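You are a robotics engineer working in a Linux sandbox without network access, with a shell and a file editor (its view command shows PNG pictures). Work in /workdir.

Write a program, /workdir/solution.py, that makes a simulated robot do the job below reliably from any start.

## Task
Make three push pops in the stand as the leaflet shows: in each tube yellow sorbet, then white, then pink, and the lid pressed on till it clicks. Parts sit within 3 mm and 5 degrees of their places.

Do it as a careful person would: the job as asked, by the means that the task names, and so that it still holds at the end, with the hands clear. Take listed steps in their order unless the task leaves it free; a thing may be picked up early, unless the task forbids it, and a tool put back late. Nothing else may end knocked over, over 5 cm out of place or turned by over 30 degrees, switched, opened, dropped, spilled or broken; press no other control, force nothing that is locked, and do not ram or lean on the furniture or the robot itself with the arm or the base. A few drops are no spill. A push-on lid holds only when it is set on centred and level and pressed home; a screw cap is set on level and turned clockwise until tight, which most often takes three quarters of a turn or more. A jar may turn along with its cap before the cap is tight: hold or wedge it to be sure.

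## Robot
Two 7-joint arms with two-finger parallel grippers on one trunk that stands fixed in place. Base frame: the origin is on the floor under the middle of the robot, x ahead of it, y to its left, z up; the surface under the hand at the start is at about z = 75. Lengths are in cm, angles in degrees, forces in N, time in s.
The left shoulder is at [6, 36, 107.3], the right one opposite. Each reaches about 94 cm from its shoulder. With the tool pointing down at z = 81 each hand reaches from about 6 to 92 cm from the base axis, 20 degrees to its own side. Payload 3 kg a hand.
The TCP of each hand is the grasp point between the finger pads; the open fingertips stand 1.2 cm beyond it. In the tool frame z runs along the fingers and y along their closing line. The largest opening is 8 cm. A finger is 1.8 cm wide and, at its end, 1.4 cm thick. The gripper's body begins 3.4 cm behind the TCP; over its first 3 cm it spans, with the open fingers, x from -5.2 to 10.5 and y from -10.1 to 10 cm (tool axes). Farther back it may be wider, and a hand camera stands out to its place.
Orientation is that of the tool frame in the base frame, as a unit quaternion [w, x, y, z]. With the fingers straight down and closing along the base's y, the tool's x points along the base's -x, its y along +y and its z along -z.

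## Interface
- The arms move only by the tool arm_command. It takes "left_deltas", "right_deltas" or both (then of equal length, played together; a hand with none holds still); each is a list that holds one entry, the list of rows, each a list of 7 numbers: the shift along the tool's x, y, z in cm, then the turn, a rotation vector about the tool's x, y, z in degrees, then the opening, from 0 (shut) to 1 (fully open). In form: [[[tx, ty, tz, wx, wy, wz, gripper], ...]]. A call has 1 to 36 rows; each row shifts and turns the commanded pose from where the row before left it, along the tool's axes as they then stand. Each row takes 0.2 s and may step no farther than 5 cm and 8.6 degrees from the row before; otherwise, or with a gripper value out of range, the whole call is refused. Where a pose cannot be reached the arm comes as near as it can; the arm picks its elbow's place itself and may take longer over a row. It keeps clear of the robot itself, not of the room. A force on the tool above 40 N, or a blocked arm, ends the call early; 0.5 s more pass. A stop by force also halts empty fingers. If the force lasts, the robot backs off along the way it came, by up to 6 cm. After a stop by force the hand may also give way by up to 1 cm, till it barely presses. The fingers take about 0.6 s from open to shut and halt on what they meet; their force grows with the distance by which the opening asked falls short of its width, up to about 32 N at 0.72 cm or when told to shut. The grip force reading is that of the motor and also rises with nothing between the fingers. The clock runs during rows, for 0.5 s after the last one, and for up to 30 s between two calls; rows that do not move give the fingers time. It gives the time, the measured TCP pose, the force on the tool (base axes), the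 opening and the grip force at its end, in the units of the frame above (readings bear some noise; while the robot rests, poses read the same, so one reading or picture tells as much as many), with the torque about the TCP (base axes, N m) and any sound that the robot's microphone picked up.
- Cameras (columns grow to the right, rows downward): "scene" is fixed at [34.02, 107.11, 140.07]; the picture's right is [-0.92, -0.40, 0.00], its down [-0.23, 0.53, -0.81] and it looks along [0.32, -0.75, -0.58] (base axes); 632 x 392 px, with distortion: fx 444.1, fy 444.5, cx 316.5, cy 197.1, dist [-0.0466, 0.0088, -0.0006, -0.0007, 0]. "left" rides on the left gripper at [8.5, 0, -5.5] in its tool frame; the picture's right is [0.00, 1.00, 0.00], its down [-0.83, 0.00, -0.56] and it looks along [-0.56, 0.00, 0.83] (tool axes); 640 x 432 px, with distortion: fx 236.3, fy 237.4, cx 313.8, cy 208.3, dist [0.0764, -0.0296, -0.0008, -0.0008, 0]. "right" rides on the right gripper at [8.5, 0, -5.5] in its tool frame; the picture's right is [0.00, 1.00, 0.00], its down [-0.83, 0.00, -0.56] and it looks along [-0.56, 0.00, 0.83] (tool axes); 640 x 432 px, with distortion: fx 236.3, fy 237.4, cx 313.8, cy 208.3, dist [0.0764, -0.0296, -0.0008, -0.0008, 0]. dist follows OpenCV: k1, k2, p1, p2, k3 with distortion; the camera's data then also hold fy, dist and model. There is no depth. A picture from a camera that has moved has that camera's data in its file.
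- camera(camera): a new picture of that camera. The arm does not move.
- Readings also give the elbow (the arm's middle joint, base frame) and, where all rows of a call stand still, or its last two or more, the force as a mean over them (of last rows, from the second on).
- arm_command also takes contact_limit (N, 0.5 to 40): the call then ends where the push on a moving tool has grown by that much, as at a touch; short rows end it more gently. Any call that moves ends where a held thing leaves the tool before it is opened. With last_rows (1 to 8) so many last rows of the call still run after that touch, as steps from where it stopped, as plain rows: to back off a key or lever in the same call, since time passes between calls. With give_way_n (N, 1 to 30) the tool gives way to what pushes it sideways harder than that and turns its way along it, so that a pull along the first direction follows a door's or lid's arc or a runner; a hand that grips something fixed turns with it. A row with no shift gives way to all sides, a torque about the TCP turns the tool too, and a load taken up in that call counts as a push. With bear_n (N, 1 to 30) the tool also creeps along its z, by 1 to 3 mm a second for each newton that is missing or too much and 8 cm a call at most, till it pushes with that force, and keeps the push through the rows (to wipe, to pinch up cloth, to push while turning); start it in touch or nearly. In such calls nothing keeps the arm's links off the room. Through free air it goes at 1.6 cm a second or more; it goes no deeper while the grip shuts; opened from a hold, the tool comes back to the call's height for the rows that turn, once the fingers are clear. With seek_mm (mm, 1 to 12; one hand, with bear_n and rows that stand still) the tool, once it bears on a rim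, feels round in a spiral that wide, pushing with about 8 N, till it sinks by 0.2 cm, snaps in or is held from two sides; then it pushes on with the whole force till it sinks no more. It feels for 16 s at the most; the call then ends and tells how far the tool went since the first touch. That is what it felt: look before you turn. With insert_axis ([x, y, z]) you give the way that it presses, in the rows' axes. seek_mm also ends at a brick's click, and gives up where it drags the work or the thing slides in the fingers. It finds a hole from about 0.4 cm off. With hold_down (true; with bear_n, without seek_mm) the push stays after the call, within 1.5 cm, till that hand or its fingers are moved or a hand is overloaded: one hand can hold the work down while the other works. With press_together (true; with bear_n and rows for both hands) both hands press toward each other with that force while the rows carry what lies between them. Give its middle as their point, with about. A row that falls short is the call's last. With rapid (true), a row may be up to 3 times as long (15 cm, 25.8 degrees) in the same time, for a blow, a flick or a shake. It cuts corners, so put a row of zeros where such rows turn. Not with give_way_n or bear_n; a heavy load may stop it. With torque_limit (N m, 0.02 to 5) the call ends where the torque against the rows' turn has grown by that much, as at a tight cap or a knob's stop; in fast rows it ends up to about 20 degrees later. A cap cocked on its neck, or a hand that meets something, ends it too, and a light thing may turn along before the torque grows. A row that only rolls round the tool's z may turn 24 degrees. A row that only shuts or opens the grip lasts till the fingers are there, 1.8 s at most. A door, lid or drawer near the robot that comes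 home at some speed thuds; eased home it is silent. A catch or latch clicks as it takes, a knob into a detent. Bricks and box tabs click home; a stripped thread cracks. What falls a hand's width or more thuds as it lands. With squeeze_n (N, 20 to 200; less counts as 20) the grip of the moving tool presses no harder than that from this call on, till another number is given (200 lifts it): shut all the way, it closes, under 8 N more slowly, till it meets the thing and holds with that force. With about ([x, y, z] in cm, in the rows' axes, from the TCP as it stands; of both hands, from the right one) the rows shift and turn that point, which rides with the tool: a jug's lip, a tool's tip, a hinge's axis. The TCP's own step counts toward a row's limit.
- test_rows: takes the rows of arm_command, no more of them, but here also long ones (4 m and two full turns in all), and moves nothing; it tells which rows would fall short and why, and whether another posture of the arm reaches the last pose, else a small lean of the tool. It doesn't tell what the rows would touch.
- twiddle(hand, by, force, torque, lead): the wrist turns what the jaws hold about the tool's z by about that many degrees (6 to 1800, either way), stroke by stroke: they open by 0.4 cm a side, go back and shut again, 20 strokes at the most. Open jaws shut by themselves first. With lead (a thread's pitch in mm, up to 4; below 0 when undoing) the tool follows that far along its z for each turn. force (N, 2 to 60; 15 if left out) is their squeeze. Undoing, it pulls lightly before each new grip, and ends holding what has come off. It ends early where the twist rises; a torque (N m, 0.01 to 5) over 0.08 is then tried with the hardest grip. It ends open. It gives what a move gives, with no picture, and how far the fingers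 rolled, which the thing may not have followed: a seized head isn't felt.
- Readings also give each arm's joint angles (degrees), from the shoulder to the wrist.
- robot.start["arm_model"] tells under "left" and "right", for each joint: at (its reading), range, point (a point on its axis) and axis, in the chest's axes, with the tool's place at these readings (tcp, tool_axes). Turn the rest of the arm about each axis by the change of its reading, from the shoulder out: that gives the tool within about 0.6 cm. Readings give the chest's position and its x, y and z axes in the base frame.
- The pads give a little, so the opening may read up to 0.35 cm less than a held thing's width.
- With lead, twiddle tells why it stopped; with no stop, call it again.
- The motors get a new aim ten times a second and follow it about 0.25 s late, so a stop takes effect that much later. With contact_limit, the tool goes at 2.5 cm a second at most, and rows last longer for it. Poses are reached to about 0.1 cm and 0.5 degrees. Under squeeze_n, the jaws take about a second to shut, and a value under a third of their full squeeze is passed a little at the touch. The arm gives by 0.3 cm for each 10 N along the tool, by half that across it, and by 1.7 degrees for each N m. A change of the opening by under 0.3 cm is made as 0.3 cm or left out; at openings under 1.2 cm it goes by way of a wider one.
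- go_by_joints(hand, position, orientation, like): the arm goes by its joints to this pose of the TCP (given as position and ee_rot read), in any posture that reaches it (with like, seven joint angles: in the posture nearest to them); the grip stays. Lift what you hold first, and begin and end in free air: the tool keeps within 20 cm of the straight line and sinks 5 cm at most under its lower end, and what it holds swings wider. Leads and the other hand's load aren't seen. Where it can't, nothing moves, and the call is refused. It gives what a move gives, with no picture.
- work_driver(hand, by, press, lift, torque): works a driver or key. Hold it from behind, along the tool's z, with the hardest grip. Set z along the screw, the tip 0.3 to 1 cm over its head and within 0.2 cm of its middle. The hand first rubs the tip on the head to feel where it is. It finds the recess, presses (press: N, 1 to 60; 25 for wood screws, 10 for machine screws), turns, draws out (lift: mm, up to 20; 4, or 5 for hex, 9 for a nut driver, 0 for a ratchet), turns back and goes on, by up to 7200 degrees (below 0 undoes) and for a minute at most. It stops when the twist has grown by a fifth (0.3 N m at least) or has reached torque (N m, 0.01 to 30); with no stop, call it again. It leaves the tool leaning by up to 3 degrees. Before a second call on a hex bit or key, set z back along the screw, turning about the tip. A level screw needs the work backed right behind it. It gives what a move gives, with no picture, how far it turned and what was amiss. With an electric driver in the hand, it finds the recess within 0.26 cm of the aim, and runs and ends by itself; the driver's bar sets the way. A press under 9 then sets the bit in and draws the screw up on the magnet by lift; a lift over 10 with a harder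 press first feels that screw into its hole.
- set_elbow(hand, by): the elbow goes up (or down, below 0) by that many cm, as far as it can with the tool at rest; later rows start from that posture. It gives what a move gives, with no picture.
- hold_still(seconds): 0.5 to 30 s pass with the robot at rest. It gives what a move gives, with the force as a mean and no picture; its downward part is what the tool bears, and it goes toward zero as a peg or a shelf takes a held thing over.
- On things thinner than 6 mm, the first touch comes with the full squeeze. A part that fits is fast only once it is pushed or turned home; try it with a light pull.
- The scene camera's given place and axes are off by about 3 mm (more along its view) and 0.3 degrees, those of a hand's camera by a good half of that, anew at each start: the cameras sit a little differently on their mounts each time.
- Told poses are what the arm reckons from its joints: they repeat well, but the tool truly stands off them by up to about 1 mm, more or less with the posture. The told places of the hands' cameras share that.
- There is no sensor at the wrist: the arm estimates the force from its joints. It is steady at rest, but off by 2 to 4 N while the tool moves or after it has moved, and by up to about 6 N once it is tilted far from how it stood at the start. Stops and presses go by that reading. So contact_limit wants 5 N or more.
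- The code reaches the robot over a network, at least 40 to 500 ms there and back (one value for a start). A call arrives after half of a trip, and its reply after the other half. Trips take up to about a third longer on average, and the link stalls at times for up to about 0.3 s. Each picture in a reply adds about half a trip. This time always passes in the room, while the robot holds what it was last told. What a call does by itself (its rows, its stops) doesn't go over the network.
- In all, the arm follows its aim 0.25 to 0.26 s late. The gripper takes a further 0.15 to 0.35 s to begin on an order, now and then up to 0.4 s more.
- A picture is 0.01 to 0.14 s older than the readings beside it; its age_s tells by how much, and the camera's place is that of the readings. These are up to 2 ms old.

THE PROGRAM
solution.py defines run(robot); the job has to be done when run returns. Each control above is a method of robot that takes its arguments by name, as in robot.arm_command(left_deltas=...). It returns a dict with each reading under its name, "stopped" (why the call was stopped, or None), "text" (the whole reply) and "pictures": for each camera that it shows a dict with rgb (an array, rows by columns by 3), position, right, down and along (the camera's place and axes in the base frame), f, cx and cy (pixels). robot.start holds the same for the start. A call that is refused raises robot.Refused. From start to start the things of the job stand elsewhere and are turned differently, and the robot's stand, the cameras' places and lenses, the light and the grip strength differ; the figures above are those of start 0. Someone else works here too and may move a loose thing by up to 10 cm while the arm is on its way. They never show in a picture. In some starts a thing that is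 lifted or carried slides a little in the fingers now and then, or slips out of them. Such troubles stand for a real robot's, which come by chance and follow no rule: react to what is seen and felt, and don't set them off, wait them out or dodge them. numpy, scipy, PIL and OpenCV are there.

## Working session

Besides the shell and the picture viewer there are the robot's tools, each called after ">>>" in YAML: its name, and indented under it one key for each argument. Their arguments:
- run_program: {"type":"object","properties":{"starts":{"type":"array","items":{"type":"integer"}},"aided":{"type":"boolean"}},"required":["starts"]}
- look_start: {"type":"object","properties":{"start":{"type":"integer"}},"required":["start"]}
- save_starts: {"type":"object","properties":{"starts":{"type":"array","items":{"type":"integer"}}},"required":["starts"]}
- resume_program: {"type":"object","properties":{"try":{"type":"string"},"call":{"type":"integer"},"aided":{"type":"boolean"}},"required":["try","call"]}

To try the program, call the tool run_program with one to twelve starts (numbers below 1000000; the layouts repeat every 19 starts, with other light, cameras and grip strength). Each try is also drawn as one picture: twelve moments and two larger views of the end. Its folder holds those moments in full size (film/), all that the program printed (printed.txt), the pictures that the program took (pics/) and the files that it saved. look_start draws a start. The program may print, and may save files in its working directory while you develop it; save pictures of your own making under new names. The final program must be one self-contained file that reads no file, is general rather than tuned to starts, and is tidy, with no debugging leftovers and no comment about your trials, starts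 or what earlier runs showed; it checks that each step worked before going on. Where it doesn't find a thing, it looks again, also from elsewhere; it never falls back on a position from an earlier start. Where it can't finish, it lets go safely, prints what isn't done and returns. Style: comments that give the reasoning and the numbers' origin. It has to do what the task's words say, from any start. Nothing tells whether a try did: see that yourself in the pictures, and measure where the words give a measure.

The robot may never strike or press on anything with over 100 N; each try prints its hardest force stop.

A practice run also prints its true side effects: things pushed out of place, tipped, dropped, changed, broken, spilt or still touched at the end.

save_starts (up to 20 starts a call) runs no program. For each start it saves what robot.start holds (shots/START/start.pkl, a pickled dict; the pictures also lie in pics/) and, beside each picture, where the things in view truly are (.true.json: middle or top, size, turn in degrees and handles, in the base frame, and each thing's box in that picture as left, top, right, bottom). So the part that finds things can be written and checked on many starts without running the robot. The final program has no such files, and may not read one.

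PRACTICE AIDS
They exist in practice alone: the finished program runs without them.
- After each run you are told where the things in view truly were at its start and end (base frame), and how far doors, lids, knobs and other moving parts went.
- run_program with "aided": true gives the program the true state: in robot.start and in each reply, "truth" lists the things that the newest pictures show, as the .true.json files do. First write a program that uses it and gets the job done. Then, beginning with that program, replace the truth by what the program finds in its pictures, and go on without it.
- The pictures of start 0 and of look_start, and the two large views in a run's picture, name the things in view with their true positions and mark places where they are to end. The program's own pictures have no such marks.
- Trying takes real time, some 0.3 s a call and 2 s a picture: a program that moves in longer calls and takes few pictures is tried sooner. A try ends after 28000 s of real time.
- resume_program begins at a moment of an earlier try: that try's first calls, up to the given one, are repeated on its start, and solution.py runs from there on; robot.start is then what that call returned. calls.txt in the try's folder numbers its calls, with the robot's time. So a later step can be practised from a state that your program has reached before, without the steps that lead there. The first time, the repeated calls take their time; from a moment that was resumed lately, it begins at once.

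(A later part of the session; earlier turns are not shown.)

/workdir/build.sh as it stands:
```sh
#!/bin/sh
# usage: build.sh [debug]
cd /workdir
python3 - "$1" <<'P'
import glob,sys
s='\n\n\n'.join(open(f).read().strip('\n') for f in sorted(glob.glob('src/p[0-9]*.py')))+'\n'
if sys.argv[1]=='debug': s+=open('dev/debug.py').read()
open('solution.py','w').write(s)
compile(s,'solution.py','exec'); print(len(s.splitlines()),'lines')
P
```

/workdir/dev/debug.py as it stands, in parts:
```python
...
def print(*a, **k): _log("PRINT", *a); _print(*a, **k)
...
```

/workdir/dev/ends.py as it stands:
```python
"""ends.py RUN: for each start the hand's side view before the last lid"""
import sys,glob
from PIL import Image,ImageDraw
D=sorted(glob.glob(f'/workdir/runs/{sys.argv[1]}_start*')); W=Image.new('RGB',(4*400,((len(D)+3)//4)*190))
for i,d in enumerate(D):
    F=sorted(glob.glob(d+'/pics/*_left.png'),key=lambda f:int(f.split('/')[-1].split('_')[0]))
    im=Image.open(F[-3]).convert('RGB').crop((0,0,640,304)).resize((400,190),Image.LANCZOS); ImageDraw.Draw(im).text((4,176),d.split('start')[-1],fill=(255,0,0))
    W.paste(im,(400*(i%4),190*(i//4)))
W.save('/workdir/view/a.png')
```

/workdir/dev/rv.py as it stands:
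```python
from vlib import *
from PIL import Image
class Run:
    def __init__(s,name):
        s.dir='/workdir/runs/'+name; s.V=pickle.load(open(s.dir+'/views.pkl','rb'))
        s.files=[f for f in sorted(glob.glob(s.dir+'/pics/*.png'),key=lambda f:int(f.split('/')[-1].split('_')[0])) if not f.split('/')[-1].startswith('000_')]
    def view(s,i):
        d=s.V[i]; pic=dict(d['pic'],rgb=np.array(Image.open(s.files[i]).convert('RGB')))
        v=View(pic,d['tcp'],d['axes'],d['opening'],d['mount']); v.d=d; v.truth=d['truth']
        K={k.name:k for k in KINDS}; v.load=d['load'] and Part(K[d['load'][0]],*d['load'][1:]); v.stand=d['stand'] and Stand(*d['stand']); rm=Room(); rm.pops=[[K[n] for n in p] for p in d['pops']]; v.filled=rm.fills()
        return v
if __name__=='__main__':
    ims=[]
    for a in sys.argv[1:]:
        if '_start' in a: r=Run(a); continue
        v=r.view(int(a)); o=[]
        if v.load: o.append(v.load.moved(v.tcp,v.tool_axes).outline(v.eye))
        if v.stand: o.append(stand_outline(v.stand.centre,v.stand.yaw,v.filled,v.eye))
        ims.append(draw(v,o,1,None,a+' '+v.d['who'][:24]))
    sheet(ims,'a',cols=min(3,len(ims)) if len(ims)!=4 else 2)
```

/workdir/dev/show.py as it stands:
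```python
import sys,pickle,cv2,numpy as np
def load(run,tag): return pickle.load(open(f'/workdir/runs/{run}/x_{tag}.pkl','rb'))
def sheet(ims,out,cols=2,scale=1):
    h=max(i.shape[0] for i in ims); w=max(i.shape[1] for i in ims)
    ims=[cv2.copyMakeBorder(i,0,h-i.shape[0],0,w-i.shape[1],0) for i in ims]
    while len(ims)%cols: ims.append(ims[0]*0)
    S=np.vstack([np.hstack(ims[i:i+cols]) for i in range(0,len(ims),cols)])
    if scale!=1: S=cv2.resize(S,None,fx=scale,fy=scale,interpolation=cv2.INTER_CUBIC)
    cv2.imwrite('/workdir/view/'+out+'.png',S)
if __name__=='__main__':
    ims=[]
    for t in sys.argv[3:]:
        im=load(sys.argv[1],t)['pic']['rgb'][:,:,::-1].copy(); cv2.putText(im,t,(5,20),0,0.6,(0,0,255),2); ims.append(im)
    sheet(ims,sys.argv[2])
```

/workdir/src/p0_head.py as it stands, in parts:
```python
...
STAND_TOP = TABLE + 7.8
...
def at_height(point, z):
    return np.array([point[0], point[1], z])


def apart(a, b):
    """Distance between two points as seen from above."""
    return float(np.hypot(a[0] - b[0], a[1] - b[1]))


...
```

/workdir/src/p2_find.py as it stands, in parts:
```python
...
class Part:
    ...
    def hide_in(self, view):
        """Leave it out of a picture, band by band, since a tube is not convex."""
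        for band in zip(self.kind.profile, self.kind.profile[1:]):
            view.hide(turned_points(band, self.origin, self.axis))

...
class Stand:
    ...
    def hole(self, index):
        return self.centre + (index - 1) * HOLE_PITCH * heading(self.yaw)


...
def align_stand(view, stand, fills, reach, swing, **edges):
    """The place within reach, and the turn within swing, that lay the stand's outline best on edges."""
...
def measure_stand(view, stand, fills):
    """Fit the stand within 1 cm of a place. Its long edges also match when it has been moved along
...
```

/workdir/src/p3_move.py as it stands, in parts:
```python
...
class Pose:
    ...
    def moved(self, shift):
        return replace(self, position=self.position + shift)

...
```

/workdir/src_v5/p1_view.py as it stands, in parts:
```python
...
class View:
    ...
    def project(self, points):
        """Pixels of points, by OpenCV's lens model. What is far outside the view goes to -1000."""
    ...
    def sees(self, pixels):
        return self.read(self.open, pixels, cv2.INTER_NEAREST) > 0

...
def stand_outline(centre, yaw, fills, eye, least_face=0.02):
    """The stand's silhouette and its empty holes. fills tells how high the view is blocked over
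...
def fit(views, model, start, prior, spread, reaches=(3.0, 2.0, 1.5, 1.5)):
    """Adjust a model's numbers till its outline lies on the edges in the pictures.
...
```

>>> run_program:
  starts: [110,111,112,113,114,115,116,117,118]
  aided: false

```text
start 110: the program ran to its end; ended at 833 s after 536 calls; force stops 0; side effects: none; picture: runs/037_start110/film.png
truly, at the start (base frame, cm): push pop stand middle [55.3, 25.6, 78.9], turned -84.0 degrees; push pop tube middle [61.0, 59.4, 78.0], turned -74.0 degrees; passion fruit sorbet round middle [50.0, 1.0, 76.5], turned -76.0 degrees; coconut sorbet round middle [56.8, 2.7, 76.5], turned -76.0 degrees; raspberry sorbet round middle [63.6, 4.4, 76.5], turned -76.0 degrees; push pop tube middle [62.9, 52.5, 78.0], turned -74.0 degrees; passion fruit sorbet round middle [51.7, -5.8, 76.5], turned -76.0 degrees; coconut sorbet round middle [58.5, -4.1, 76.5], turned -76.0 degrees; raspberry sorbet round middle [65.3, -2.4, 76.5], turned -76.0 degrees; push pop tube middle [64.8, 45.6, 78.0], turned -74.0 degrees; passion fruit sorbet round middle [53.4, -12.6, 76.5], turned -76.0 degrees; coconut sorbet round middle [60.2, -10.9, 76.5], turned -76.0 degrees; raspberry sorbet round middle [67.0, -9.2, 76.5], turned -76.0 degrees; push pop lid middle [78.4, 42.8, 75.7], turned -99.0 degrees; push pop lid middle [67.5, 32.2, 75.7], turned 84.0 degrees; push pop lid middle [73.0, 16.7, 75.7], turned -7.0 degrees
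truly, at the end (base frame, cm): push pop stand middle [55.4, 25.6, 78.9], turned -84.0 degrees; push pop tube middle [56.1, 18.1, 83.1], turned -57.0 degrees; passion fruit sorbet round middle [54.6, 32.8, 84.4], turned -25.0 degrees; coconut sorbet round middle [54.6, 33.2, 86.5], turned -26.0 degrees; raspberry sorbet round middle [54.5, 33.0, 88.7], turned -43.0 degrees; push pop tube middle [54.6, 33.0, 83.1], turned -45.0 degrees; passion fruit sorbet round middle [55.5, 25.7, 84.4], turned -21.0 degrees; coconut sorbet round middle [55.3, 25.6, 86.5], turned -45.0 degrees; push pop tube middle [55.4, 25.7, 83.1], turned -41.0 degrees; passion fruit sorbet round middle [56.2, 18.0, 84.4], turned -26.0 degrees; coconut sorbet round middle [56.2, 18.0, 86.5], turned -26.0 degrees; raspberry sorbet round middle [56.2, 18.2, 88.7], turned -43.0 degrees; push pop lid middle [56.1, 18.1, 89.8], turned -124.0 degrees; push pop lid middle [54.6, 33.0, 89.8], turned 59.0 degrees; push pop lid middle [55.4, 25.7, 89.8], turned -15.0 degrees; basket hoop middle [61.0, -40.0, 75.8], turned -90.0 degrees
cpu 56 pics 114

start 111: the program ran to its end; ended at 728 s after 566 calls; force stops 0; side effects: none; picture: runs/037_start111/film.png
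truly, at the start (base frame, cm): push pop stand middle [64.1, 25.7, 78.9], turned -97.0 degrees; push pop tube middle [74.5, 60.9, 78.0], turned -78.0 degrees; passion fruit sorbet round middle [59.8, 3.6, 76.5], turned -88.0 degrees; coconut sorbet round middle [66.8, 3.8, 76.5], turned -88.0 degrees; raspberry sorbet round middle [73.8, 4.0, 76.5], turned -88.0 degrees; push pop tube middle [76.0, 53.8, 78.0], turned -78.0 degrees; passion fruit sorbet round middle [60.1, -3.4, 76.5], turned -88.0 degrees; coconut sorbet round middle [67.1, -3.2, 76.5], turned -88.0 degrees; raspberry sorbet round middle [74.1, -3.0, 76.5], turned -88.0 degrees; push pop tube middle [77.6, 46.8, 78.0], turned -78.0 degrees; passion fruit sorbet round middle [60.3, -10.4, 76.5], turned -88.0 degrees; coconut sorbet round middle [67.3, -10.2, 76.5], turned -88.0 degrees; raspberry sorbet round middle [74.3, -10.0, 76.5], turned -88.0 degrees; push pop lid middle [78.0, 37.3, 75.7], turned -109.0 degrees; push pop lid middle [81.1, 26.7, 75.7], turned -20.0 degrees; push pop lid middle [76.8, 15.5, 75.7], turned -136.0 degrees
truly, at the end (base frame, cm): push pop stand middle [64.1, 25.7, 78.9], turned -97.0 degrees; push pop tube middle [63.2, 18.2, 83.1], turned -56.0 degrees; coconut sorbet round middle [65.0, 33.0, 86.5], turned -69.0 degrees; raspberry sorbet round middle [64.9, 33.1, 88.7], turned -67.0 degrees; push pop tube middle [65.0, 33.2, 83.1], turned -115.0 degrees; passion fruit sorbet round middle [64.1, 25.8, 84.4], turned -62.0 degrees; coconut sorbet round middle [64.1, 25.7, 86.5], turned -62.0 degrees; push pop tube middle [64.1, 25.7, 83.1], turned -57.0 degrees; passion fruit sorbet round middle [63.1, 18.1, 84.4], turned -50.0 degrees; coconut sorbet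 round middle [63.2, 18.1, 86.5], turned -63.0 degrees; push pop lid middle [65.0, 33.2, 89.8], turned -71.0 degrees; push pop lid middle [63.2, 18.2, 89.8], turned -57.0 degrees; push pop lid middle [64.1, 25.7, 89.8], turned -68.0 degrees; basket hoop middle [66.0, -40.0, 75.8], turned -90.0 degrees; pulp bag middle [80.0, -39.5, 78.1], turned 0.0 degrees; juice pan middle [67.8, -57.5, 76.3], turned -90.0 degrees
pink sorbet for place 2, attempt 1: the pink sorbet is not where it was
cpu 72 pics 122

start 112: the program ran to its end; ended at 810 s after 536 calls; force stops 0; side effects: none; picture: runs/037_start112/film.png
truly, at the start (base frame, cm): push pop stand middle [57.8, 33.7, 78.9], turned -29.0 degrees; push pop tube middle [59.6, 67.0, 78.0], turned -114.0 degrees; passion fruit sorbet round middle [46.5, 8.3, 76.5], turned -60.0 degrees; coconut sorbet round middle [52.5, 11.8, 76.5], turned -60.0 degrees; raspberry sorbet round middle [58.5, 15.4, 76.5], turned -60.0 degrees; push pop tube middle [56.6, 60.4, 78.0], turned -114.0 degrees; passion fruit sorbet round middle [50.0, 2.2, 76.5], turned -60.0 degrees; coconut sorbet round middle [56.0, 5.8, 76.5], turned -60.0 degrees; raspberry sorbet round middle [62.1, 9.3, 76.5], turned -60.0 degrees; push pop tube middle [53.6, 53.9, 78.0], turned -114.0 degrees; passion fruit sorbet round middle [53.5, -3.8, 76.5], turned -60.0 degrees; coconut sorbet round middle [59.6, -0.3, 76.5], turned -60.0 degrees; raspberry sorbet round middle [65.6, 3.3, 76.5], turned -60.0 degrees; push pop lid middle [78.1, 44.1, 75.7], turned -86.0 degrees; push pop lid middle [77.7, 33.9, 75.7], turned -119.0 degrees; push pop lid middle [77.5, 24.4, 75.7], turned -42.0 degrees
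truly, at the end (base frame, cm): push pop stand middle [57.9, 33.7, 78.9], turned -29.0 degrees; push pop tube middle [64.5, 30.2, 83.1], turned 0.0 degrees; passion fruit sorbet round middle [51.4, 37.2, 84.4], turned 26.0 degrees; coconut sorbet round middle [51.4, 37.4, 86.5], turned 31.0 degrees; raspberry sorbet round middle [51.3, 37.4, 88.7], turned -17.0 degrees; push pop tube middle [57.8, 33.7, 83.1], turned -3.0 degrees; passion fruit sorbet round middle [57.8, 33.7, 84.4], turned 32.0 degrees; coconut sorbet round middle [57.9, 33.6, 86.5], turned 33.0 degrees; raspberry sorbet round middle [57.8, 33.8, 88.7], turned 32.0 degrees; push pop tube middle [51.3, 37.3, 83.1], turned -16.0 degrees; passion fruit sorbet round middle [64.5, 30.3, 84.4], turned 47.0 degrees; push pop lid middle [64.5, 30.2, 89.8], turned -54.0 degrees; push pop lid middle [51.3, 37.3, 89.8], turned -72.0 degrees; push pop lid middle [57.8, 33.7, 89.8], turned -25.0 degrees; basket hoop middle [61.0, -35.0, 75.8], turned -90.0 degrees; juice pan middle [62.8, -52.5, 76.3], turned -90.0 degrees
cpu 64 pics 114

start 113: the program ran to its end; ended at 713 s after 533 calls; force stops 0; side effects: none; picture: runs/037_start113/film.png
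truly, at the start (base frame, cm): push pop stand middle [48.8, 38.9, 78.9], turned 174.0 degrees; push pop tube middle [64.2, 68.0, 78.0], turned -126.0 degrees; passion fruit sorbet round middle [51.6, 2.2, 76.5], turned -71.0 degrees; coconut sorbet round middle [58.2, 4.5, 76.5], turned -71.0 degrees; raspberry sorbet round middle [64.8, 6.8, 76.5], turned -71.0 degrees; push pop tube middle [59.9, 62.2, 78.0], turned -126.0 degrees; passion fruit sorbet round middle [53.9, -4.4, 76.5], turned -71.0 degrees; coconut sorbet round middle [60.5, -2.1, 76.5], turned -71.0 degrees; raspberry sorbet round middle [67.2, 0.2, 76.5], turned -71.0 degrees; push pop tube middle [55.7, 56.4, 78.0], turned -126.0 degrees; passion fruit sorbet round middle [56.2, -11.1, 76.5], turned -71.0 degrees; coconut sorbet round middle [62.9, -8.7, 76.5], turned -71.0 degrees; raspberry sorbet round middle [69.5, -6.4, 76.5], turned -71.0 degrees; push pop lid middle [73.5, 39.9, 75.7], turned 100.0 degrees; push pop lid middle [56.5, 20.1, 75.7], turned -44.0 degrees; push pop lid middle [68.4, 23.8, 75.7], turned 180.0 degrees
truly, at the end (base frame, cm): push pop stand middle [48.8, 38.9, 78.9], turned 174.0 degrees; push pop tube middle [56.2, 38.1, 83.1], turned 169.0 degrees; passion fruit sorbet round middle [41.3, 39.5, 84.4], turned 44.0 degrees; push pop tube middle [48.8, 38.9, 83.1], turned 167.0 degrees; passion fruit sorbet round middle [48.9, 38.9, 84.4], turned 55.0 degrees; coconut sorbet round middle [48.7, 39.0, 86.5], turned 42.0 degrees; push pop tube middle [41.4, 39.6, 83.1], turned -176.0 degrees; passion fruit sorbet round middle [56.3, 38.0, 84.4], turned 56.0 degrees; coconut sorbet round middle [56.2, 38.2, 86.5], turned 56.0 degrees; push pop lid middle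 [56.2, 38.1, 89.8], turned 140.0 degrees; push pop lid middle [41.4, 39.6, 89.8], turned 23.0 degrees; push pop lid middle [48.8, 38.9, 89.8], turned -112.0 degrees; basket hoop middle [61.0, -35.0, 75.8], turned -90.0 degrees; juice pan middle [62.8, -52.5, 76.3], turned -90.0 degrees; pulp bag middle [75.0, -34.5, 78.1], turned 0.0 degrees; pulp bag middle [75.0, -40.5, 78.1], turned 0.0 degrees
cpu 58 pics 114

start 114: the program ran to its end; ended at 771 s after 573 calls; force stops 0; side effects: none; picture: runs/037_start114/film.png
truly, at the start (base frame, cm): push pop stand middle [58.9, 37.0, 78.9], turned 53.0 degrees; push pop tube middle [72.1, 70.2, 78.0], turned -90.0 degrees; passion fruit sorbet round middle [59.9, 10.7, 76.5], turned -67.0 degrees; coconut sorbet round middle [66.3, 13.4, 76.5], turned -67.0 degrees; raspberry sorbet round middle [72.8, 16.1, 76.5], turned -67.0 degrees; push pop tube middle [72.1, 63.0, 78.0], turned -90.0 degrees; passion fruit sorbet round middle [62.6, 4.3, 76.5], turned -67.0 degrees; coconut sorbet round middle [69.0, 7.0, 76.5], turned -67.0 degrees; raspberry sorbet round middle [75.5, 9.7, 76.5], turned -67.0 degrees; push pop tube middle [72.1, 55.8, 78.0], turned -90.0 degrees; passion fruit sorbet round middle [65.2, -2.2, 76.5], turned -67.0 degrees; coconut sorbet round middle [71.7, 0.5, 76.5], turned -67.0 degrees; raspberry sorbet round middle [78.2, 3.2, 76.5], turned -67.0 degrees; push pop lid middle [85.2, 61.9, 75.7], turned -67.0 degrees; push pop lid middle [50.0, 58.2, 75.7], turned 122.0 degrees; push pop lid middle [77.2, 41.9, 75.7], turned 82.0 degrees
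truly, at the end (base frame, cm): push pop stand middle [58.9, 37.0, 78.9], turned 53.0 degrees; push pop tube middle [63.4, 43.0, 83.1], turned -132.0 degrees; passion fruit sorbet round middle [54.3, 31.1, 84.4], turned -71.0 degrees; coconut sorbet round middle [54.2, 31.1, 86.5], turned -88.0 degrees; raspberry sorbet round middle [54.3, 31.0, 88.7], turned -90.0 degrees; push pop tube middle [58.9, 36.9, 83.1], turned -130.0 degrees; passion fruit sorbet round middle [59.0, 36.9, 84.4], turned -72.0 degrees; coconut sorbet round middle [58.9, 37.0, 86.5], turned -68.0 degrees; raspberry sorbet round middle [58.8, 36.9, 88.7], turned -89.0 degrees; push pop tube middle [54.3, 31.0, 83.1], turned -128.0 degrees; passion fruit sorbet round middle [63.5, 43.0, 84.4], turned -75.0 degrees; coconut sorbet round middle [63.5, 43.0, 86.5], turned -76.0 degrees; raspberry sorbet round middle [63.4, 43.1, 88.7], turned -75.0 degrees; push pop lid middle [63.4, 43.0, 89.8], turned -91.0 degrees; push pop lid middle [54.3, 31.0, 89.8], turned 102.0 degrees; push pop lid middle [58.9, 36.9, 89.8], turned 61.0 degrees
lid for place 1, attempt 1: the lid did not go over the rim
cpu 72 pics 124

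start 115: the program ran to its end; ended at 745 s after 571 calls; force stops 0; side effects: none; picture: runs/037_start115/film.png
truly, at the start (base frame, cm): push pop stand middle [55.5, 27.2, 78.9], turned -107.0 degrees; push pop tube middle [60.6, 61.6, 78.0], turned -83.0 degrees; passion fruit sorbet round middle [53.4, 3.5, 76.5], turned -120.0 degrees; coconut sorbet round middle [59.4, -0.1, 76.5], turned -120.0 degrees; raspberry sorbet round middle [65.5, -3.6, 76.5], turned -120.0 degrees; push pop tube middle [61.5, 54.4, 78.0], turned -83.0 degrees; passion fruit sorbet round middle [49.9, -2.6, 76.5], turned -120.0 degrees; coconut sorbet round middle [55.9, -6.1, 76.5], turned -120.0 degrees; raspberry sorbet round middle [61.9, -9.6, 76.5], turned -120.0 degrees; push pop tube middle [62.5, 47.3, 78.0], turned -83.0 degrees; passion fruit sorbet round middle [46.3, -8.6, 76.5], turned -120.0 degrees; coconut sorbet round middle [52.4, -12.1, 76.5], turned -120.0 degrees; raspberry sorbet round middle [58.4, -15.7, 76.5], turned -120.0 degrees; push pop lid middle [76.4, 38.8, 75.7], turned 4.0 degrees; push pop lid middle [69.8, 26.6, 75.7], turned -114.0 degrees; push pop lid middle [73.8, 16.1, 75.7], turned 109.0 degrees
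truly, at the end (base frame, cm): push pop stand middle [55.5, 27.2, 78.9], turned -107.0 degrees; push pop tube middle [57.8, 34.3, 83.1], turned -125.0 degrees; passion fruit sorbet round middle [53.1, 20.0, 84.4], turned -73.0 degrees; coconut sorbet round middle [53.1, 20.1, 86.5], turned -108.0 degrees; raspberry sorbet round middle [53.3, 20.1, 88.7], turned -108.0 degrees; push pop tube middle [55.5, 27.2, 83.1], turned -124.0 degrees; passion fruit sorbet round middle [55.5, 27.3, 84.4], turned -95.0 degrees; coconut sorbet round middle [55.5, 27.3, 86.5], turned -103.0 degrees; push pop tube middle [53.2, 20.1, 83.1], turned -142.0 degrees; coconut sorbet round middle [57.7, 34.3, 86.5], turned -91.0 degrees; push pop lid middle [55.5, 27.2, 89.8], turned 17.0 degrees; push pop lid middle [53.2, 20.1, 89.8], turned -176.0 degrees; push pop lid middle [57.8, 34.3, 89.8], turned 137.0 degrees; basket hoop middle [61.0, -40.0, 75.8], turned -90.0 degrees; pulp bag middle [75.0, -39.5, 78.1], turned 0.0 degrees; tube rest middle [63.9, 54.7, 75.6], turned -83.0 degrees
white sorbet for place 2, attempt 1: the white sorbet is not where it was
cpu 69 pics 123

start 116: the program ran to its end; ended at 699 s after 570 calls; force stops 0; side effects: none; picture: runs/037_start116/film.png
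truly, at the start (base frame, cm): push pop stand middle [55.5, 35.7, 78.9], turned 0.0 degrees; push pop tube middle [67.7, 63.2, 78.0], turned -108.0 degrees; passion fruit sorbet round middle [53.5, 3.6, 76.5], turned -66.0 degrees; coconut sorbet round middle [59.9, 6.5, 76.5], turned -66.0 degrees; raspberry sorbet round middle [66.3, 9.4, 76.5], turned -66.0 degrees; push pop tube middle [65.4, 56.3, 78.0], turned -108.0 degrees; passion fruit sorbet round middle [56.3, -2.8, 76.5], turned -66.0 degrees; coconut sorbet round middle [62.7, 0.1, 76.5], turned -66.0 degrees; raspberry sorbet round middle [69.1, 3.0, 76.5], turned -66.0 degrees; push pop tube middle [63.2, 49.5, 78.0], turned -108.0 degrees; passion fruit sorbet round middle [59.2, -9.1, 76.5], turned -66.0 degrees; coconut sorbet round middle [65.6, -6.3, 76.5], turned -66.0 degrees; raspberry sorbet round middle [72.0, -3.4, 76.5], turned -66.0 degrees; push pop lid middle [72.6, 32.3, 75.7], turned 42.0 degrees; push pop lid middle [80.4, 45.9, 75.7], turned -100.0 degrees; push pop lid middle [79.4, 21.5, 75.7], turned -51.0 degrees
truly, at the end (base frame, cm): push pop stand middle [55.5, 35.7, 78.9], turned 0.0 degrees; push pop tube middle [63.0, 35.6, 83.1], turned 175.0 degrees; passion fruit sorbet round middle [48.1, 35.7, 84.4], turned -123.0 degrees; coconut sorbet round middle [48.0, 35.8, 86.5], turned 37.0 degrees; raspberry sorbet round middle [47.8, 35.8, 88.7], turned -123.0 degrees; push pop tube middle [55.5, 35.6, 83.1], turned 176.0 degrees; passion fruit sorbet round middle [55.6, 35.6, 84.4], turned -107.0 degrees; coconut sorbet round middle [55.7, 35.6, 86.5], turned -124.0 degrees; raspberry sorbet round middle [55.5, 35.5, 88.7], turned -126.0 degrees; push pop tube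 middle [48.0, 35.7, 83.1], turned -145.0 degrees; passion fruit sorbet round middle [63.1, 35.6, 84.4], turned -105.0 degrees; coconut sorbet round middle [62.9, 35.5, 86.5], turned -125.0 degrees; raspberry sorbet round middle [63.0, 35.4, 88.7], turned -124.0 degrees; push pop lid middle [48.0, 35.7, 89.8], turned 15.0 degrees; push pop lid middle [63.0, 35.6, 89.8], turned -175.0 degrees; push pop lid middle [55.5, 35.6, 89.8], turned -95.0 degrees
white sorbet for place 1, attempt 1: the white sorbet sits badly in the fingers
cpu 83 pics 122

start 117: the program ran to its end; ended at 673 s after 537 calls; force stops 0; side effects: none; picture: runs/037_start117/film.png
truly, at the start (base frame, cm): push pop stand middle [50.0, 28.5, 78.9], turned -93.0 degrees; push pop tube middle [59.7, 60.9, 78.0], turned -71.0 degrees; passion fruit sorbet round middle [59.4, 3.4, 76.5], turned -122.0 degrees; coconut sorbet round middle [65.3, -0.4, 76.5], turned -122.0 degrees; raspberry sorbet round middle [71.2, -4.1, 76.5], turned -122.0 degrees; push pop tube middle [62.1, 54.1, 78.0], turned -71.0 degrees; passion fruit sorbet round middle [55.6, -2.5, 76.5], turned -122.0 degrees; coconut sorbet round middle [61.5, -6.3, 76.5], turned -122.0 degrees; raspberry sorbet round middle [67.4, -10.0, 76.5], turned -122.0 degrees; push pop tube middle [64.5, 47.3, 78.0], turned -71.0 degrees; passion fruit sorbet round middle [51.8, -8.4, 76.5], turned -122.0 degrees; coconut sorbet round middle [57.7, -12.2, 76.5], turned -122.0 degrees; raspberry sorbet round middle [63.6, -15.9, 76.5], turned -122.0 degrees; push pop lid middle [66.0, 20.6, 75.7], turned 104.0 degrees; push pop lid middle [71.3, 34.7, 75.7], turned 25.0 degrees; push pop lid middle [75.5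, 22.5, 75.7], turned -68.0 degrees
truly, at the end (base frame, cm): push pop stand middle [50.0, 28.5, 78.9], turned -93.0 degrees; push pop tube middle [50.0, 28.5, 83.1], turned -49.0 degrees; coconut sorbet round middle [50.4, 36.0, 86.5], turned -99.0 degrees; raspberry sorbet round middle [50.3, 35.9, 88.7], turned -94.0 degrees; push pop tube middle [50.3, 36.0, 83.1], turned -124.0 degrees; passion fruit sorbet round middle [50.0, 28.3, 84.4], turned -76.0 degrees; coconut sorbet round middle [50.0, 28.3, 86.5], turned -94.0 degrees; push pop tube middle [49.6, 21.0, 83.1], turned -43.0 degrees; passion fruit sorbet round middle [49.7, 21.1, 84.4], turned -81.0 degrees; coconut sorbet round middle [49.7, 21.0, 86.5], turned -82.0 degrees; push pop lid middle [50.3, 36.0, 89.8], turned 149.0 degrees; push pop lid middle [50.0, 28.5, 89.8], turned -7.0 degrees; push pop lid middle [49.6, 21.0, 89.8], turned -87.0 degrees; basket hoop middle [61.0, -40.0, 75.8], turned -90.0 degrees; pulp bag middle [75.0, -39.5, 78.1], turned 0.0 degrees; tube rest middle [64.4, 54.9, 75.6], turned -71.0 degrees
cpu 61 pics 114

start 118: the program ran to its end; ended at 662 s after 528 calls; force stops 0; side effects: none; picture: runs/037_start118/film.png
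truly, at the start (base frame, cm): push pop stand middle [64.5, 33.1, 78.9], turned -175.0 degrees; push pop tube middle [81.9, 63.2, 78.0], turned -94.0 degrees; passion fruit sorbet round middle [61.4, 15.4, 76.5], turned -91.0 degrees; coconut sorbet round middle [68.4, 15.2, 76.5], turned -91.0 degrees; raspberry sorbet round middle [75.4, 15.1, 76.5], turned -91.0 degrees; push pop tube middle [81.4, 56.0, 78.0], turned -94.0 degrees; passion fruit sorbet round middle [61.3, 8.4, 76.5], turned -91.0 degrees; coconut sorbet round middle [68.3, 8.2, 76.5], turned -91.0 degrees; raspberry sorbet round middle [75.3, 8.1, 76.5], turned -91.0 degrees; push pop tube middle [80.9, 48.8, 78.0], turned -94.0 degrees; passion fruit sorbet round middle [61.2, 1.4, 76.5], turned -91.0 degrees; coconut sorbet round middle [68.2, 1.2, 76.5], turned -91.0 degrees; raspberry sorbet round middle [75.2, 1.1, 76.5], turned -91.0 degrees; push pop lid middle [62.6, 46.5, 75.7], turned -93.0 degrees; push pop lid middle [84.7, 36.1, 75.7], turned -51.0 degrees; push pop lid middle [83.6, 25.5, 75.7], turned -24.0 degrees
truly, at the end (base frame, cm): push pop stand middle [64.5, 33.1, 78.9], turned -175.0 degrees; push pop tube middle [72.0, 33.7, 83.1], turned -177.0 degrees; passion fruit sorbet round middle [56.9, 32.4, 84.4], turned -164.0 degrees; coconut sorbet round middle [57.1, 32.2, 86.5], turned -161.0 degrees; push pop tube middle [64.6, 33.1, 83.1], turned 166.0 degrees; passion fruit sorbet round middle [64.6, 33.3, 84.4], turned -149.0 degrees; coconut sorbet round middle [64.7, 33.2, 86.5], turned -149.0 degrees; push pop tube middle [57.1, 32.3, 83.1], turned -163.0 degrees; passion fruit sorbet round middle [71.9, 33.7, 84.4], turned -151.0 degrees; coconut sorbet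 round middle [72.0, 33.8, 86.5], turned -143.0 degrees; push pop lid middle [57.1, 32.3, 89.8], turned -88.0 degrees; push pop lid middle [72.0, 33.7, 89.8], turned -60.0 degrees; push pop lid middle [64.6, 33.1, 89.8], turned -79.0 degrees; basket hoop middle [71.0, -30.0, 75.8], turned -90.0 degrees; juice pan middle [72.8, -47.5, 76.3], turned -90.0 degrees
cpu 62 pics 114
```

```bash
cd /workdir; for s in 114 116; do echo "== $s"; grep -n "PRINT [a-z]* *[a-z]* for" -B14 -A2 runs/037_start$s/log.txt | cut -c1-190; done; for f in runs/037_*/log.txt; do echo -n "$(grep -c 'press<.*snap' $f) "; done; cd dev; python3 ends.py 037
```

```text
== 114
334- 594.2   play set_opening<close_to<close_on 1 [49.99, 58.19, 76.57] F [-0.6, -0.4, 2.1] w 5.28 32.0  
335- 595.9 LOOK 98 sight_load<take<fetch [49.95 58.2  83.53] yaw 30 lean 0 off [-0.    0.03 -0.08] j 21 23 -44 137 33 30 -20
336- 595.9    held lid [ 0.08 -0.01  1.46] ax 0.4 d [ 0.03 -0.01  0.  ] s 0.94 
337- 600.9 LOOK 99 sight_load<sight_stand<come_over [54.37 31.   95.27] yaw -8 lean 1 off [-0.06  0.02  0.1 ] j 47 -1 -42 139 0 41 -2
338- 600.9    held lid [0.07 0.   1.47] ax 0.5 d [0.02 0.   0.01] s 0.96 
339- 600.9    stand [58.86 36.91] 52.8 s 0.82 []
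340- 604.1 LOOK 100 sight_load<sight_stand<come_to_mouth [54.34 31.02 92.32] yaw -8 lean 0 off [-0.05  0.08  0.05] j 47 4 -41 140 4 37 -5
341- 604.1    held lid [ 0.07 -0.    1.48] ax 0.5 d [ 0.02 -0.    0.01] s 0.91 
342- 604.1    stand [59.01 36.97] 53.2 s 0.57 []
343- 606.7   play go<come_to_mouth<put_lid 1 [54.6, 30.9, 91.94] F [0.3, -0.1, 1.5] w 5.28 31.6  
344- 611.5   play feel<press<put_lid 29 [54.73, 30.91, 90.65] F [-0.3, -1.2, 0.2] w 5.28 32.2 stopped in row 20 (left hand): the force on the tool changed 
345- 612.5   play go<press<put_lid 1 [54.6, 30.88, 90.78] F [0.9, 0.0, -0.1] w 5.28 32.3  
346- 612.5 LOOK 101 sight_load<put_lid<put [54.59 30.88 90.78] yaw -8 lean 0 off [-0.14 -0.03  0.03] j 52 7 -45 140 10 35 -9
347- 612.5    held lid [ 0.35 -0.    0.87] ax 16.3 d [ 0.3  -0.   -0.59] s 0.77 
348: 612.5 PRINT lid for place 1, attempt 1: the lid did not go over the rim
349- 616.4 LOOK 102 sight_load<take_stock<add [54.58 30.9  97.74] yaw -8 lean 0 off [-0.01  0.02 -0.04] j 51 -4 -45 137 -4 46 1
350- 616.4    held lid [0.33 0.01 0.9 ] ax 16.2 d [ 0.28  0.01 -0.56] s 0.91 
== 116
189- 343.9 LOOK 53 rise<in_place<add [63.06 29.63 98.22] yaw -90 lean -0 off [-0.01 -0.01  0.02] j 32 12 -26 119 6 51 -88
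190- 343.9    seated yellow sorbet 0.04 
191- 343.9 === ADD white sorbet 0
192- 348.1 LOOK 54 sight<take<fetch [59.75  6.39 84.31] yaw -30 lean 0 off [ 0.11 -0.02  0.03] j 53 33 -25 113 21 39 -15
193- 348.1    sight white sorbet [59.88  6.49 75.44] d [0.24 0.08 0.31] s 0.98 
194- 351.9   play feel<take<fetch 9 [59.94, 6.49, 80.07] F [0.5, -0.1, 0.3] w 5.57 0.2  
195- 351.9 LOOK 55 sight<take<fetch [59.95  6.5  80.08] yaw -30 lean -0 off [ 0.07  0.01 -0.01] j 51 38 -22 111 23 36 -16
196- 351.9    sight white sorbet [59.9   6.53 75.48] d [0.02 0.04 0.04] s 0.98 
197- 354.9   play feel<take<fetch 5 [59.9, 6.51, 77.65] F [-0.4, 0.7, -0.1] w 5.57 0.0  
198- 356.1   play set_opening<close_to<close_on 1 [59.91, 6.53, 77.63] F [-0.2, -0.2, -0.3] w 4.12 3.5  
199- 357.7 LOOK 56 sight_load<take<fetch [59.89  6.5  84.61] yaw -30 lean -0 off [-0.01 -0.03 -0.02] j 53 33 -25 112 21 40 -15
200- 357.7    held white sorbet [-0.03 -0.07  2.14] ax -0.5 d [-0.03 -0.07 -0.01] s 0.84 
201- 362.5 LOOK 57 sight_load<sight_stand<come_over [47.89 35.53 95.81] yaw -89 lean -1 off [-0.18 -0.01 -0.03] j 39 -15 -39 150 -15 42 -77
202- 362.5    held white sorbet [-0.02 -0.02  2.16] ax -0.4 d [-0.02 -0.02  0.01] s 0.51 
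203: 362.5 PRINT white sorbet for place 1, attempt 1: the white sorbet sits badly in the fingers
204- 365.4 LOOK 58 sight_load<take_stock<add [47.9  35.54 98.21] yaw -89 lean -1 off [0.01 0.01 0.01] j 38 -18 -38 149 -16 47 -76
205- 365.4    held white sorbet [ 0.03 -0.03  2.16] ax -0.2 d [ 0.04 -0.03  0.01] s 0.43 
3 3 3 3 3 3 3 3 3 
```

View /workdir/view/a.png

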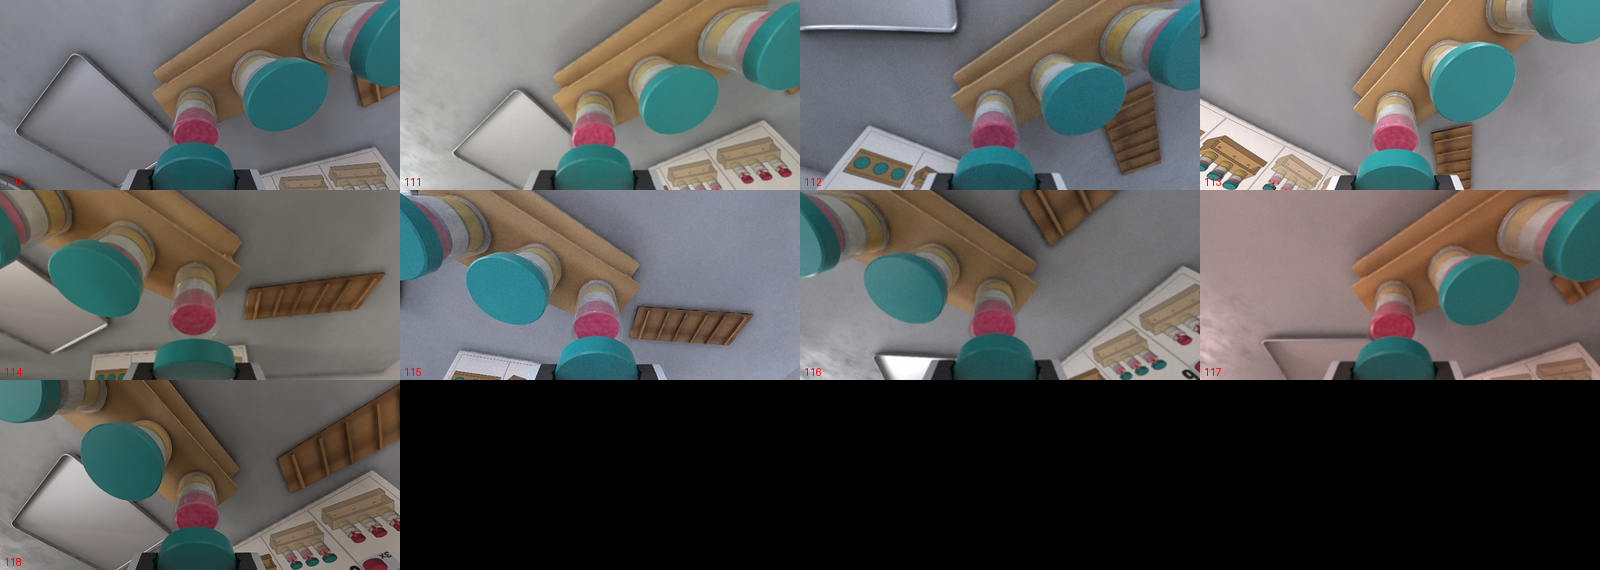

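```bash
cd /workdir; ./build.sh > /dev/null; cd dev; python3 rv.py 037_start114 99 100 037_start116 57 58
```

```text
(no output)
```

View /workdir/view/a.png

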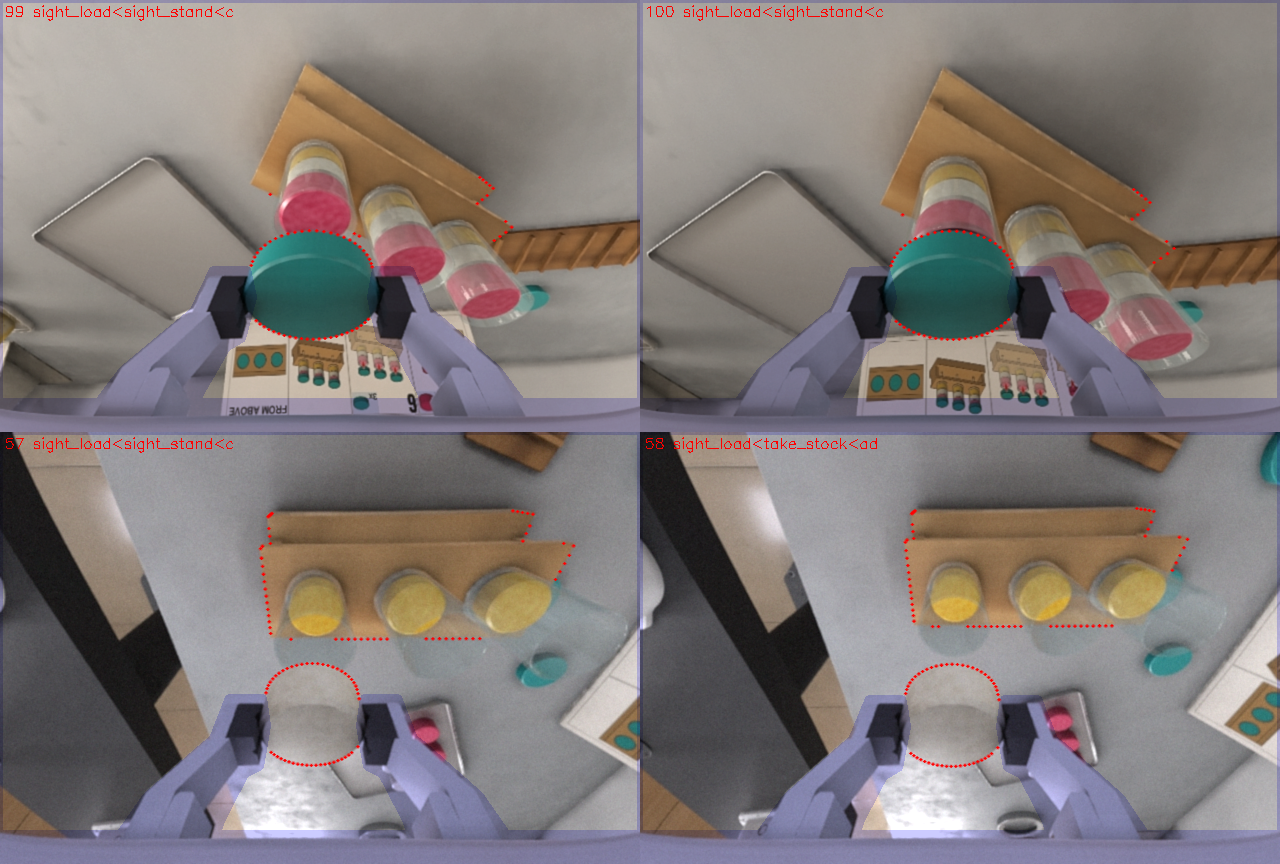

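```bash
cd /workdir/dev; cat vlib.py | head -20; cat > m7.py <<'P'
"""hole error at the two looks before a disc goes in, for variants of measure_stand"""
from rv import *
import multiprocessing as mp
def variant(view,stand,fills,least=0.02,spread=(1,1,3),keep=False):
    def model(numbers,_): return stand_outline(at_height(numbers,STAND_TOP),numbers[2],fills,view.eye,least)
    s=align_stand(view,stand,fills,1.0,3.0,least_face=least); start=(s.centre[0],s.centre[1],s.yaw)
    prior=(stand.centre[0],stand.centre[1],stand.yaw) if keep else start
    (*c,yaw),_=fit([view],model,start,prior,spread,(1.5,1.5)); return Stand(at_height(c,STAND_TOP),yaw)
VAR={'now':{},'all':dict(least=0.0),'.01':dict(least=0.01),'prior':dict(spread=(.1,.1,.2),keep=True),'prior.03':dict(spread=(.03,.03,.08),keep=True)}
def one(name):
    r=Run(name); out=[]
    for i,d in enumerate(r.V):
        if 'sight_stand' not in d['who'] or not d['load'] or d['load'][0]=='tube': continue
        v=r.view(i); v.load.moved(v.tcp,v.tool_axes).hide_in(v)
        idx=int(np.argmin([apart(v.stand.hole(k),v.tcp) for k in range(3)]))
        o=stand_outline(v.stand.centre,v.stand.yaw,v.filled,v.eye); n=int((v.sees(v.project(o[0]))&o[2]).sum())
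        if measure_stand(v,v.stand,v.filled).support<.45: continue
        out.append(dict(run=name,i=i,idx=idx,kind=d['load'][0],close='come_to_mouth' in d['who'],n=n,h={k:variant(v,v.stand,v.filled,**a).hole(idx)[:2] for k,a in VAR.items()}))
    for o in out:
        ref=np.median([p['h']['now'] for p in out if p['idx']==o['idx'] and np.linalg.norm(p['h']['now']-o['h']['now'])<.6],axis=0)
        o['e']={k:np.linalg.norm(h-ref) for k,h in o['h'].items()}
    return out
if __name__=='__main__':
    names=[os.path.basename(p) for k in('025','027','036','037') for p in sorted(glob.glob(f'/workdir/runs/{k}_start*'))]
    R=sum(mp.Pool(8).map(one,names),[]); pickle.dump(R,open('m7.pkl','wb'))
    for sel,nm in((lambda o:o['close'] and o['kind']=='lid','lid close'),(lambda o:o['close'] and o['kind']!='lid','round close'),(lambda o:not o['close'],'far')):
        S=[o for o in R if sel(o)]; print(nm,len(S),'n<30:',sum(o['n']<30 for o in S))
        for k in VAR: e=np.array([o['e'][k] for o in S]); print('  %-9s'%k,np.round(np.percentile(e,[50,90,97,100]),2),(e>.15).sum())
    for o in sorted(R,key=lambda o:-o['e']['now'])[:10]: print(o['run'],o['i'],o['kind'],o['close'],o['n'],{k:round(e,2) for k,e in o['e'].items()})
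P
nproc; time OMP_NUM_THREADS=1 python3 m7.py 2>&1 | sed 's/np.float64//g'
```

```text
import sys,glob,pickle,time,numpy as np,cv2
np.set_printoptions(precision=3,suppress=True,linewidth=170)
for f in sorted(glob.glob('/workdir/src/p[0-9]*.py')): exec(compile(open(f).read(),f,'exec'),globals())
from show import load,sheet
def xview(run,tag,mount=np.zeros(6)):
    d=load(run,tag); s=d['state']; h=d['cam']; q=s[h+'_ee_rot']
    v=View(d['pic'],np.array(s[h+'_position']),Rotation.from_quat([*q[1:],q[0]]).as_matrix(),s[h+'_gripper_width'],mount)
    v.truth=d['truth']; v.tcp=np.array(s[h+'_position']); v.R=Rotation.from_quat([*q[1:],q[0]]).as_matrix(); return v
def draw(v,outlines,k=2,crop=None,label='',gain=1.2):
    im=np.clip(v.picture['rgb'][:,:,::-1]*gain,0,255).astype(np.uint8); im[v.open==0]=(im[v.open==0]*[1,.8,.8]).astype(np.uint8)
    im=cv2.resize(im,None,fx=k,fy=k,interpolation=cv2.INTER_CUBIC); al=[]
    for P,T,vis in outlines:
        uv=v.project(P); ok=vis&v.sees(uv); al.append(uv[ok])
        for u in uv[ok]: cv2.circle(im,tuple(np.round((u+.5)*k*16-8).astype(int)),16,(0,0,255),-1,cv2.LINE_AA,4)
    if crop:
        a=np.concatenate(al); c=((a.min(0)+a.max(0))/2 if len(a) else np.array([320,216]))*k
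        im=cv2.getRectSubPix(im,crop,tuple(c))
    cv2.putText(im,label,(4,16),0,.5,(0,0,255),1); return im
2
Traceback (most recent call last):
  File "/workdir/dev/m7.py", line 24, in <module>
    names=[os.path.basename(p) for k in('025','027','036','037') for p in sorted(glob.glob(f'/workdir/runs/{k}_start*'))]
           ^^
NameError: name 'os' is not defined. Did you forget to import 'os'?
real	0m0.483s
user	0m0.386s
sys	0m0.064s
```

```bash
cd /workdir/dev; sed -i 's/import multiprocessing as mp/import multiprocessing as mp, os/; s/Pool(8)/Pool(2)/' m7.py; time OMP_NUM_THREADS=1 python3 m7.py 2>&1 | sed 's/np.float64//g'
```

```text
lid close 116 n<30: 68
  now       [0.02 0.06 0.13 0.26] 3
  all       [0.02 0.04 0.07 0.08] 0
  .01       [0.02 0.05 0.07 0.14] 0
  prior     [0.02 0.05 0.08 0.2 ] 2
  prior.03  [0.02 0.05 0.08 0.24] 2
round close 347 n<30: 1
  now       [0.01 0.03 0.04 0.11] 0
  all       [0.02 0.03 0.04 0.07] 0
  .01       [0.02 0.03 0.04 0.09] 0
  prior     [0.01 0.03 0.04 0.07] 0
  prior.03  [0.01 0.03 0.04 0.49] 2
far 468 n<30: 73
  now       [0.02 0.04 0.06 0.48] 4
  all       [0.02 0.04 0.06 0.48] 4
  .01       [0.02 0.04 0.06 0.54] 6
  prior     [0.02 0.04 0.05 0.47] 2
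  prior.03  [0.02 0.05 0.08 0.27] 6
036_start101 94 pink sorbet False 22 {'now': (0.48), 'all': (0.48), '.01': (0.48), 'prior': (0.47), 'prior.03': (0.01)}
036_start101 87 pink sorbet False 18 {'now': (0.47), 'all': (0.47), '.01': (0.47), 'prior': (0.46), 'prior.03': (0.03)}
025_start57 100 lid True 14 {'now': (0.26), 'all': (0.03), '.01': (0.03), 'prior': (0.02), 'prior.03': (0.05)}
036_start104 99 lid False 29 {'now': (0.25), 'all': (0.03), '.01': (0.25), 'prior': (0.02), 'prior.03': (0.03)}
025_start49 107 lid False 32 {'now': (0.2), 'all': (0.03), '.01': (0.2), 'prior': (0.02), 'prior.03': (0.01)}
037_start114 100 lid True 14 {'now': (0.2), 'all': (0.07), '.01': (0.03), 'prior': (0.06), 'prior.03': (0.08)}
025_start52 100 lid True 14 {'now': (0.19), 'all': (0.08), '.01': (0.02), 'prior': (0.03), 'prior.03': (0.05)}
036_start104 100 lid True 28 {'now': (0.14), 'all': (0.04), '.01': (0.14), 'prior': (0.2), 'prior.03': (0.24)}
036_start102 100 lid True 14 {'now': (0.12), 'all': (0.07), '.01': (0.09), 'prior': (0.12), 'prior.03': (0.12)}
036_start102 99 lid False 15 {'now': (0.12), 'all': (0.08), '.01': (0.12), 'prior': (0.06), 'prior.03': (0.06)}
real	3m3.317s
user	5m50.139s
sys	0m1.688s
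```

```bash
cd /workdir/dev; cat > m8.py <<'P'
from m7 import *
def one(name):
    r=Run(name); out=[]
    for i,d in enumerate(r.V):
        T=[t for t in d['truth'] or [] if 'stand' in t['name']]
        if not T or not d['stand'] or not d['mount'].any(): continue
        tube='sight_stand' in d['who'] and d['load'] and d['load'][0]=='tube'; sur='survey' in d['who']
        if not(tube or sur): continue
        v=r.view(i)
        if v.load: v.load.moved(v.tcp,v.tool_axes).hide_in(v)
        if apart(v.stand.centre,T[0]['centre'])>.8 or measure_stand(v,v.stand,v.filled).support<.55: continue
        out.append(dict(run=name,i=i,tube=bool(tube),e={k:apart(variant(v,v.stand,v.filled,**VAR[k]).centre,T[0]['centre']) for k in('now','all')}))
    return out
names=[os.path.basename(p) for k in('025','027') for p in sorted(glob.glob(f'/workdir/runs/{k}_start*'))]
R=sum(mp.Pool(2).map(one,names),[])
for t in(True,False):
    S=[o for o in R if o['tube']==t]; print('tube' if t else 'survey',len(S))
    for k in('now','all'): print('  ',k,np.round(np.percentile([o['e'][k] for o in S],[50,90,97,100]),2))
P
time OMP_NUM_THREADS=1 python3 m8.py
```

```text
tube 60
   now [0.07 0.14 0.16 0.21]
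   all [0.08 0.15 0.2  0.25]
survey 190
   now [0.13 0.28 0.34 0.4 ]
   all [0.12 0.33 0.48 0.77]
real	0m24.734s
user	0m41.487s
sys	0m0.546s
```

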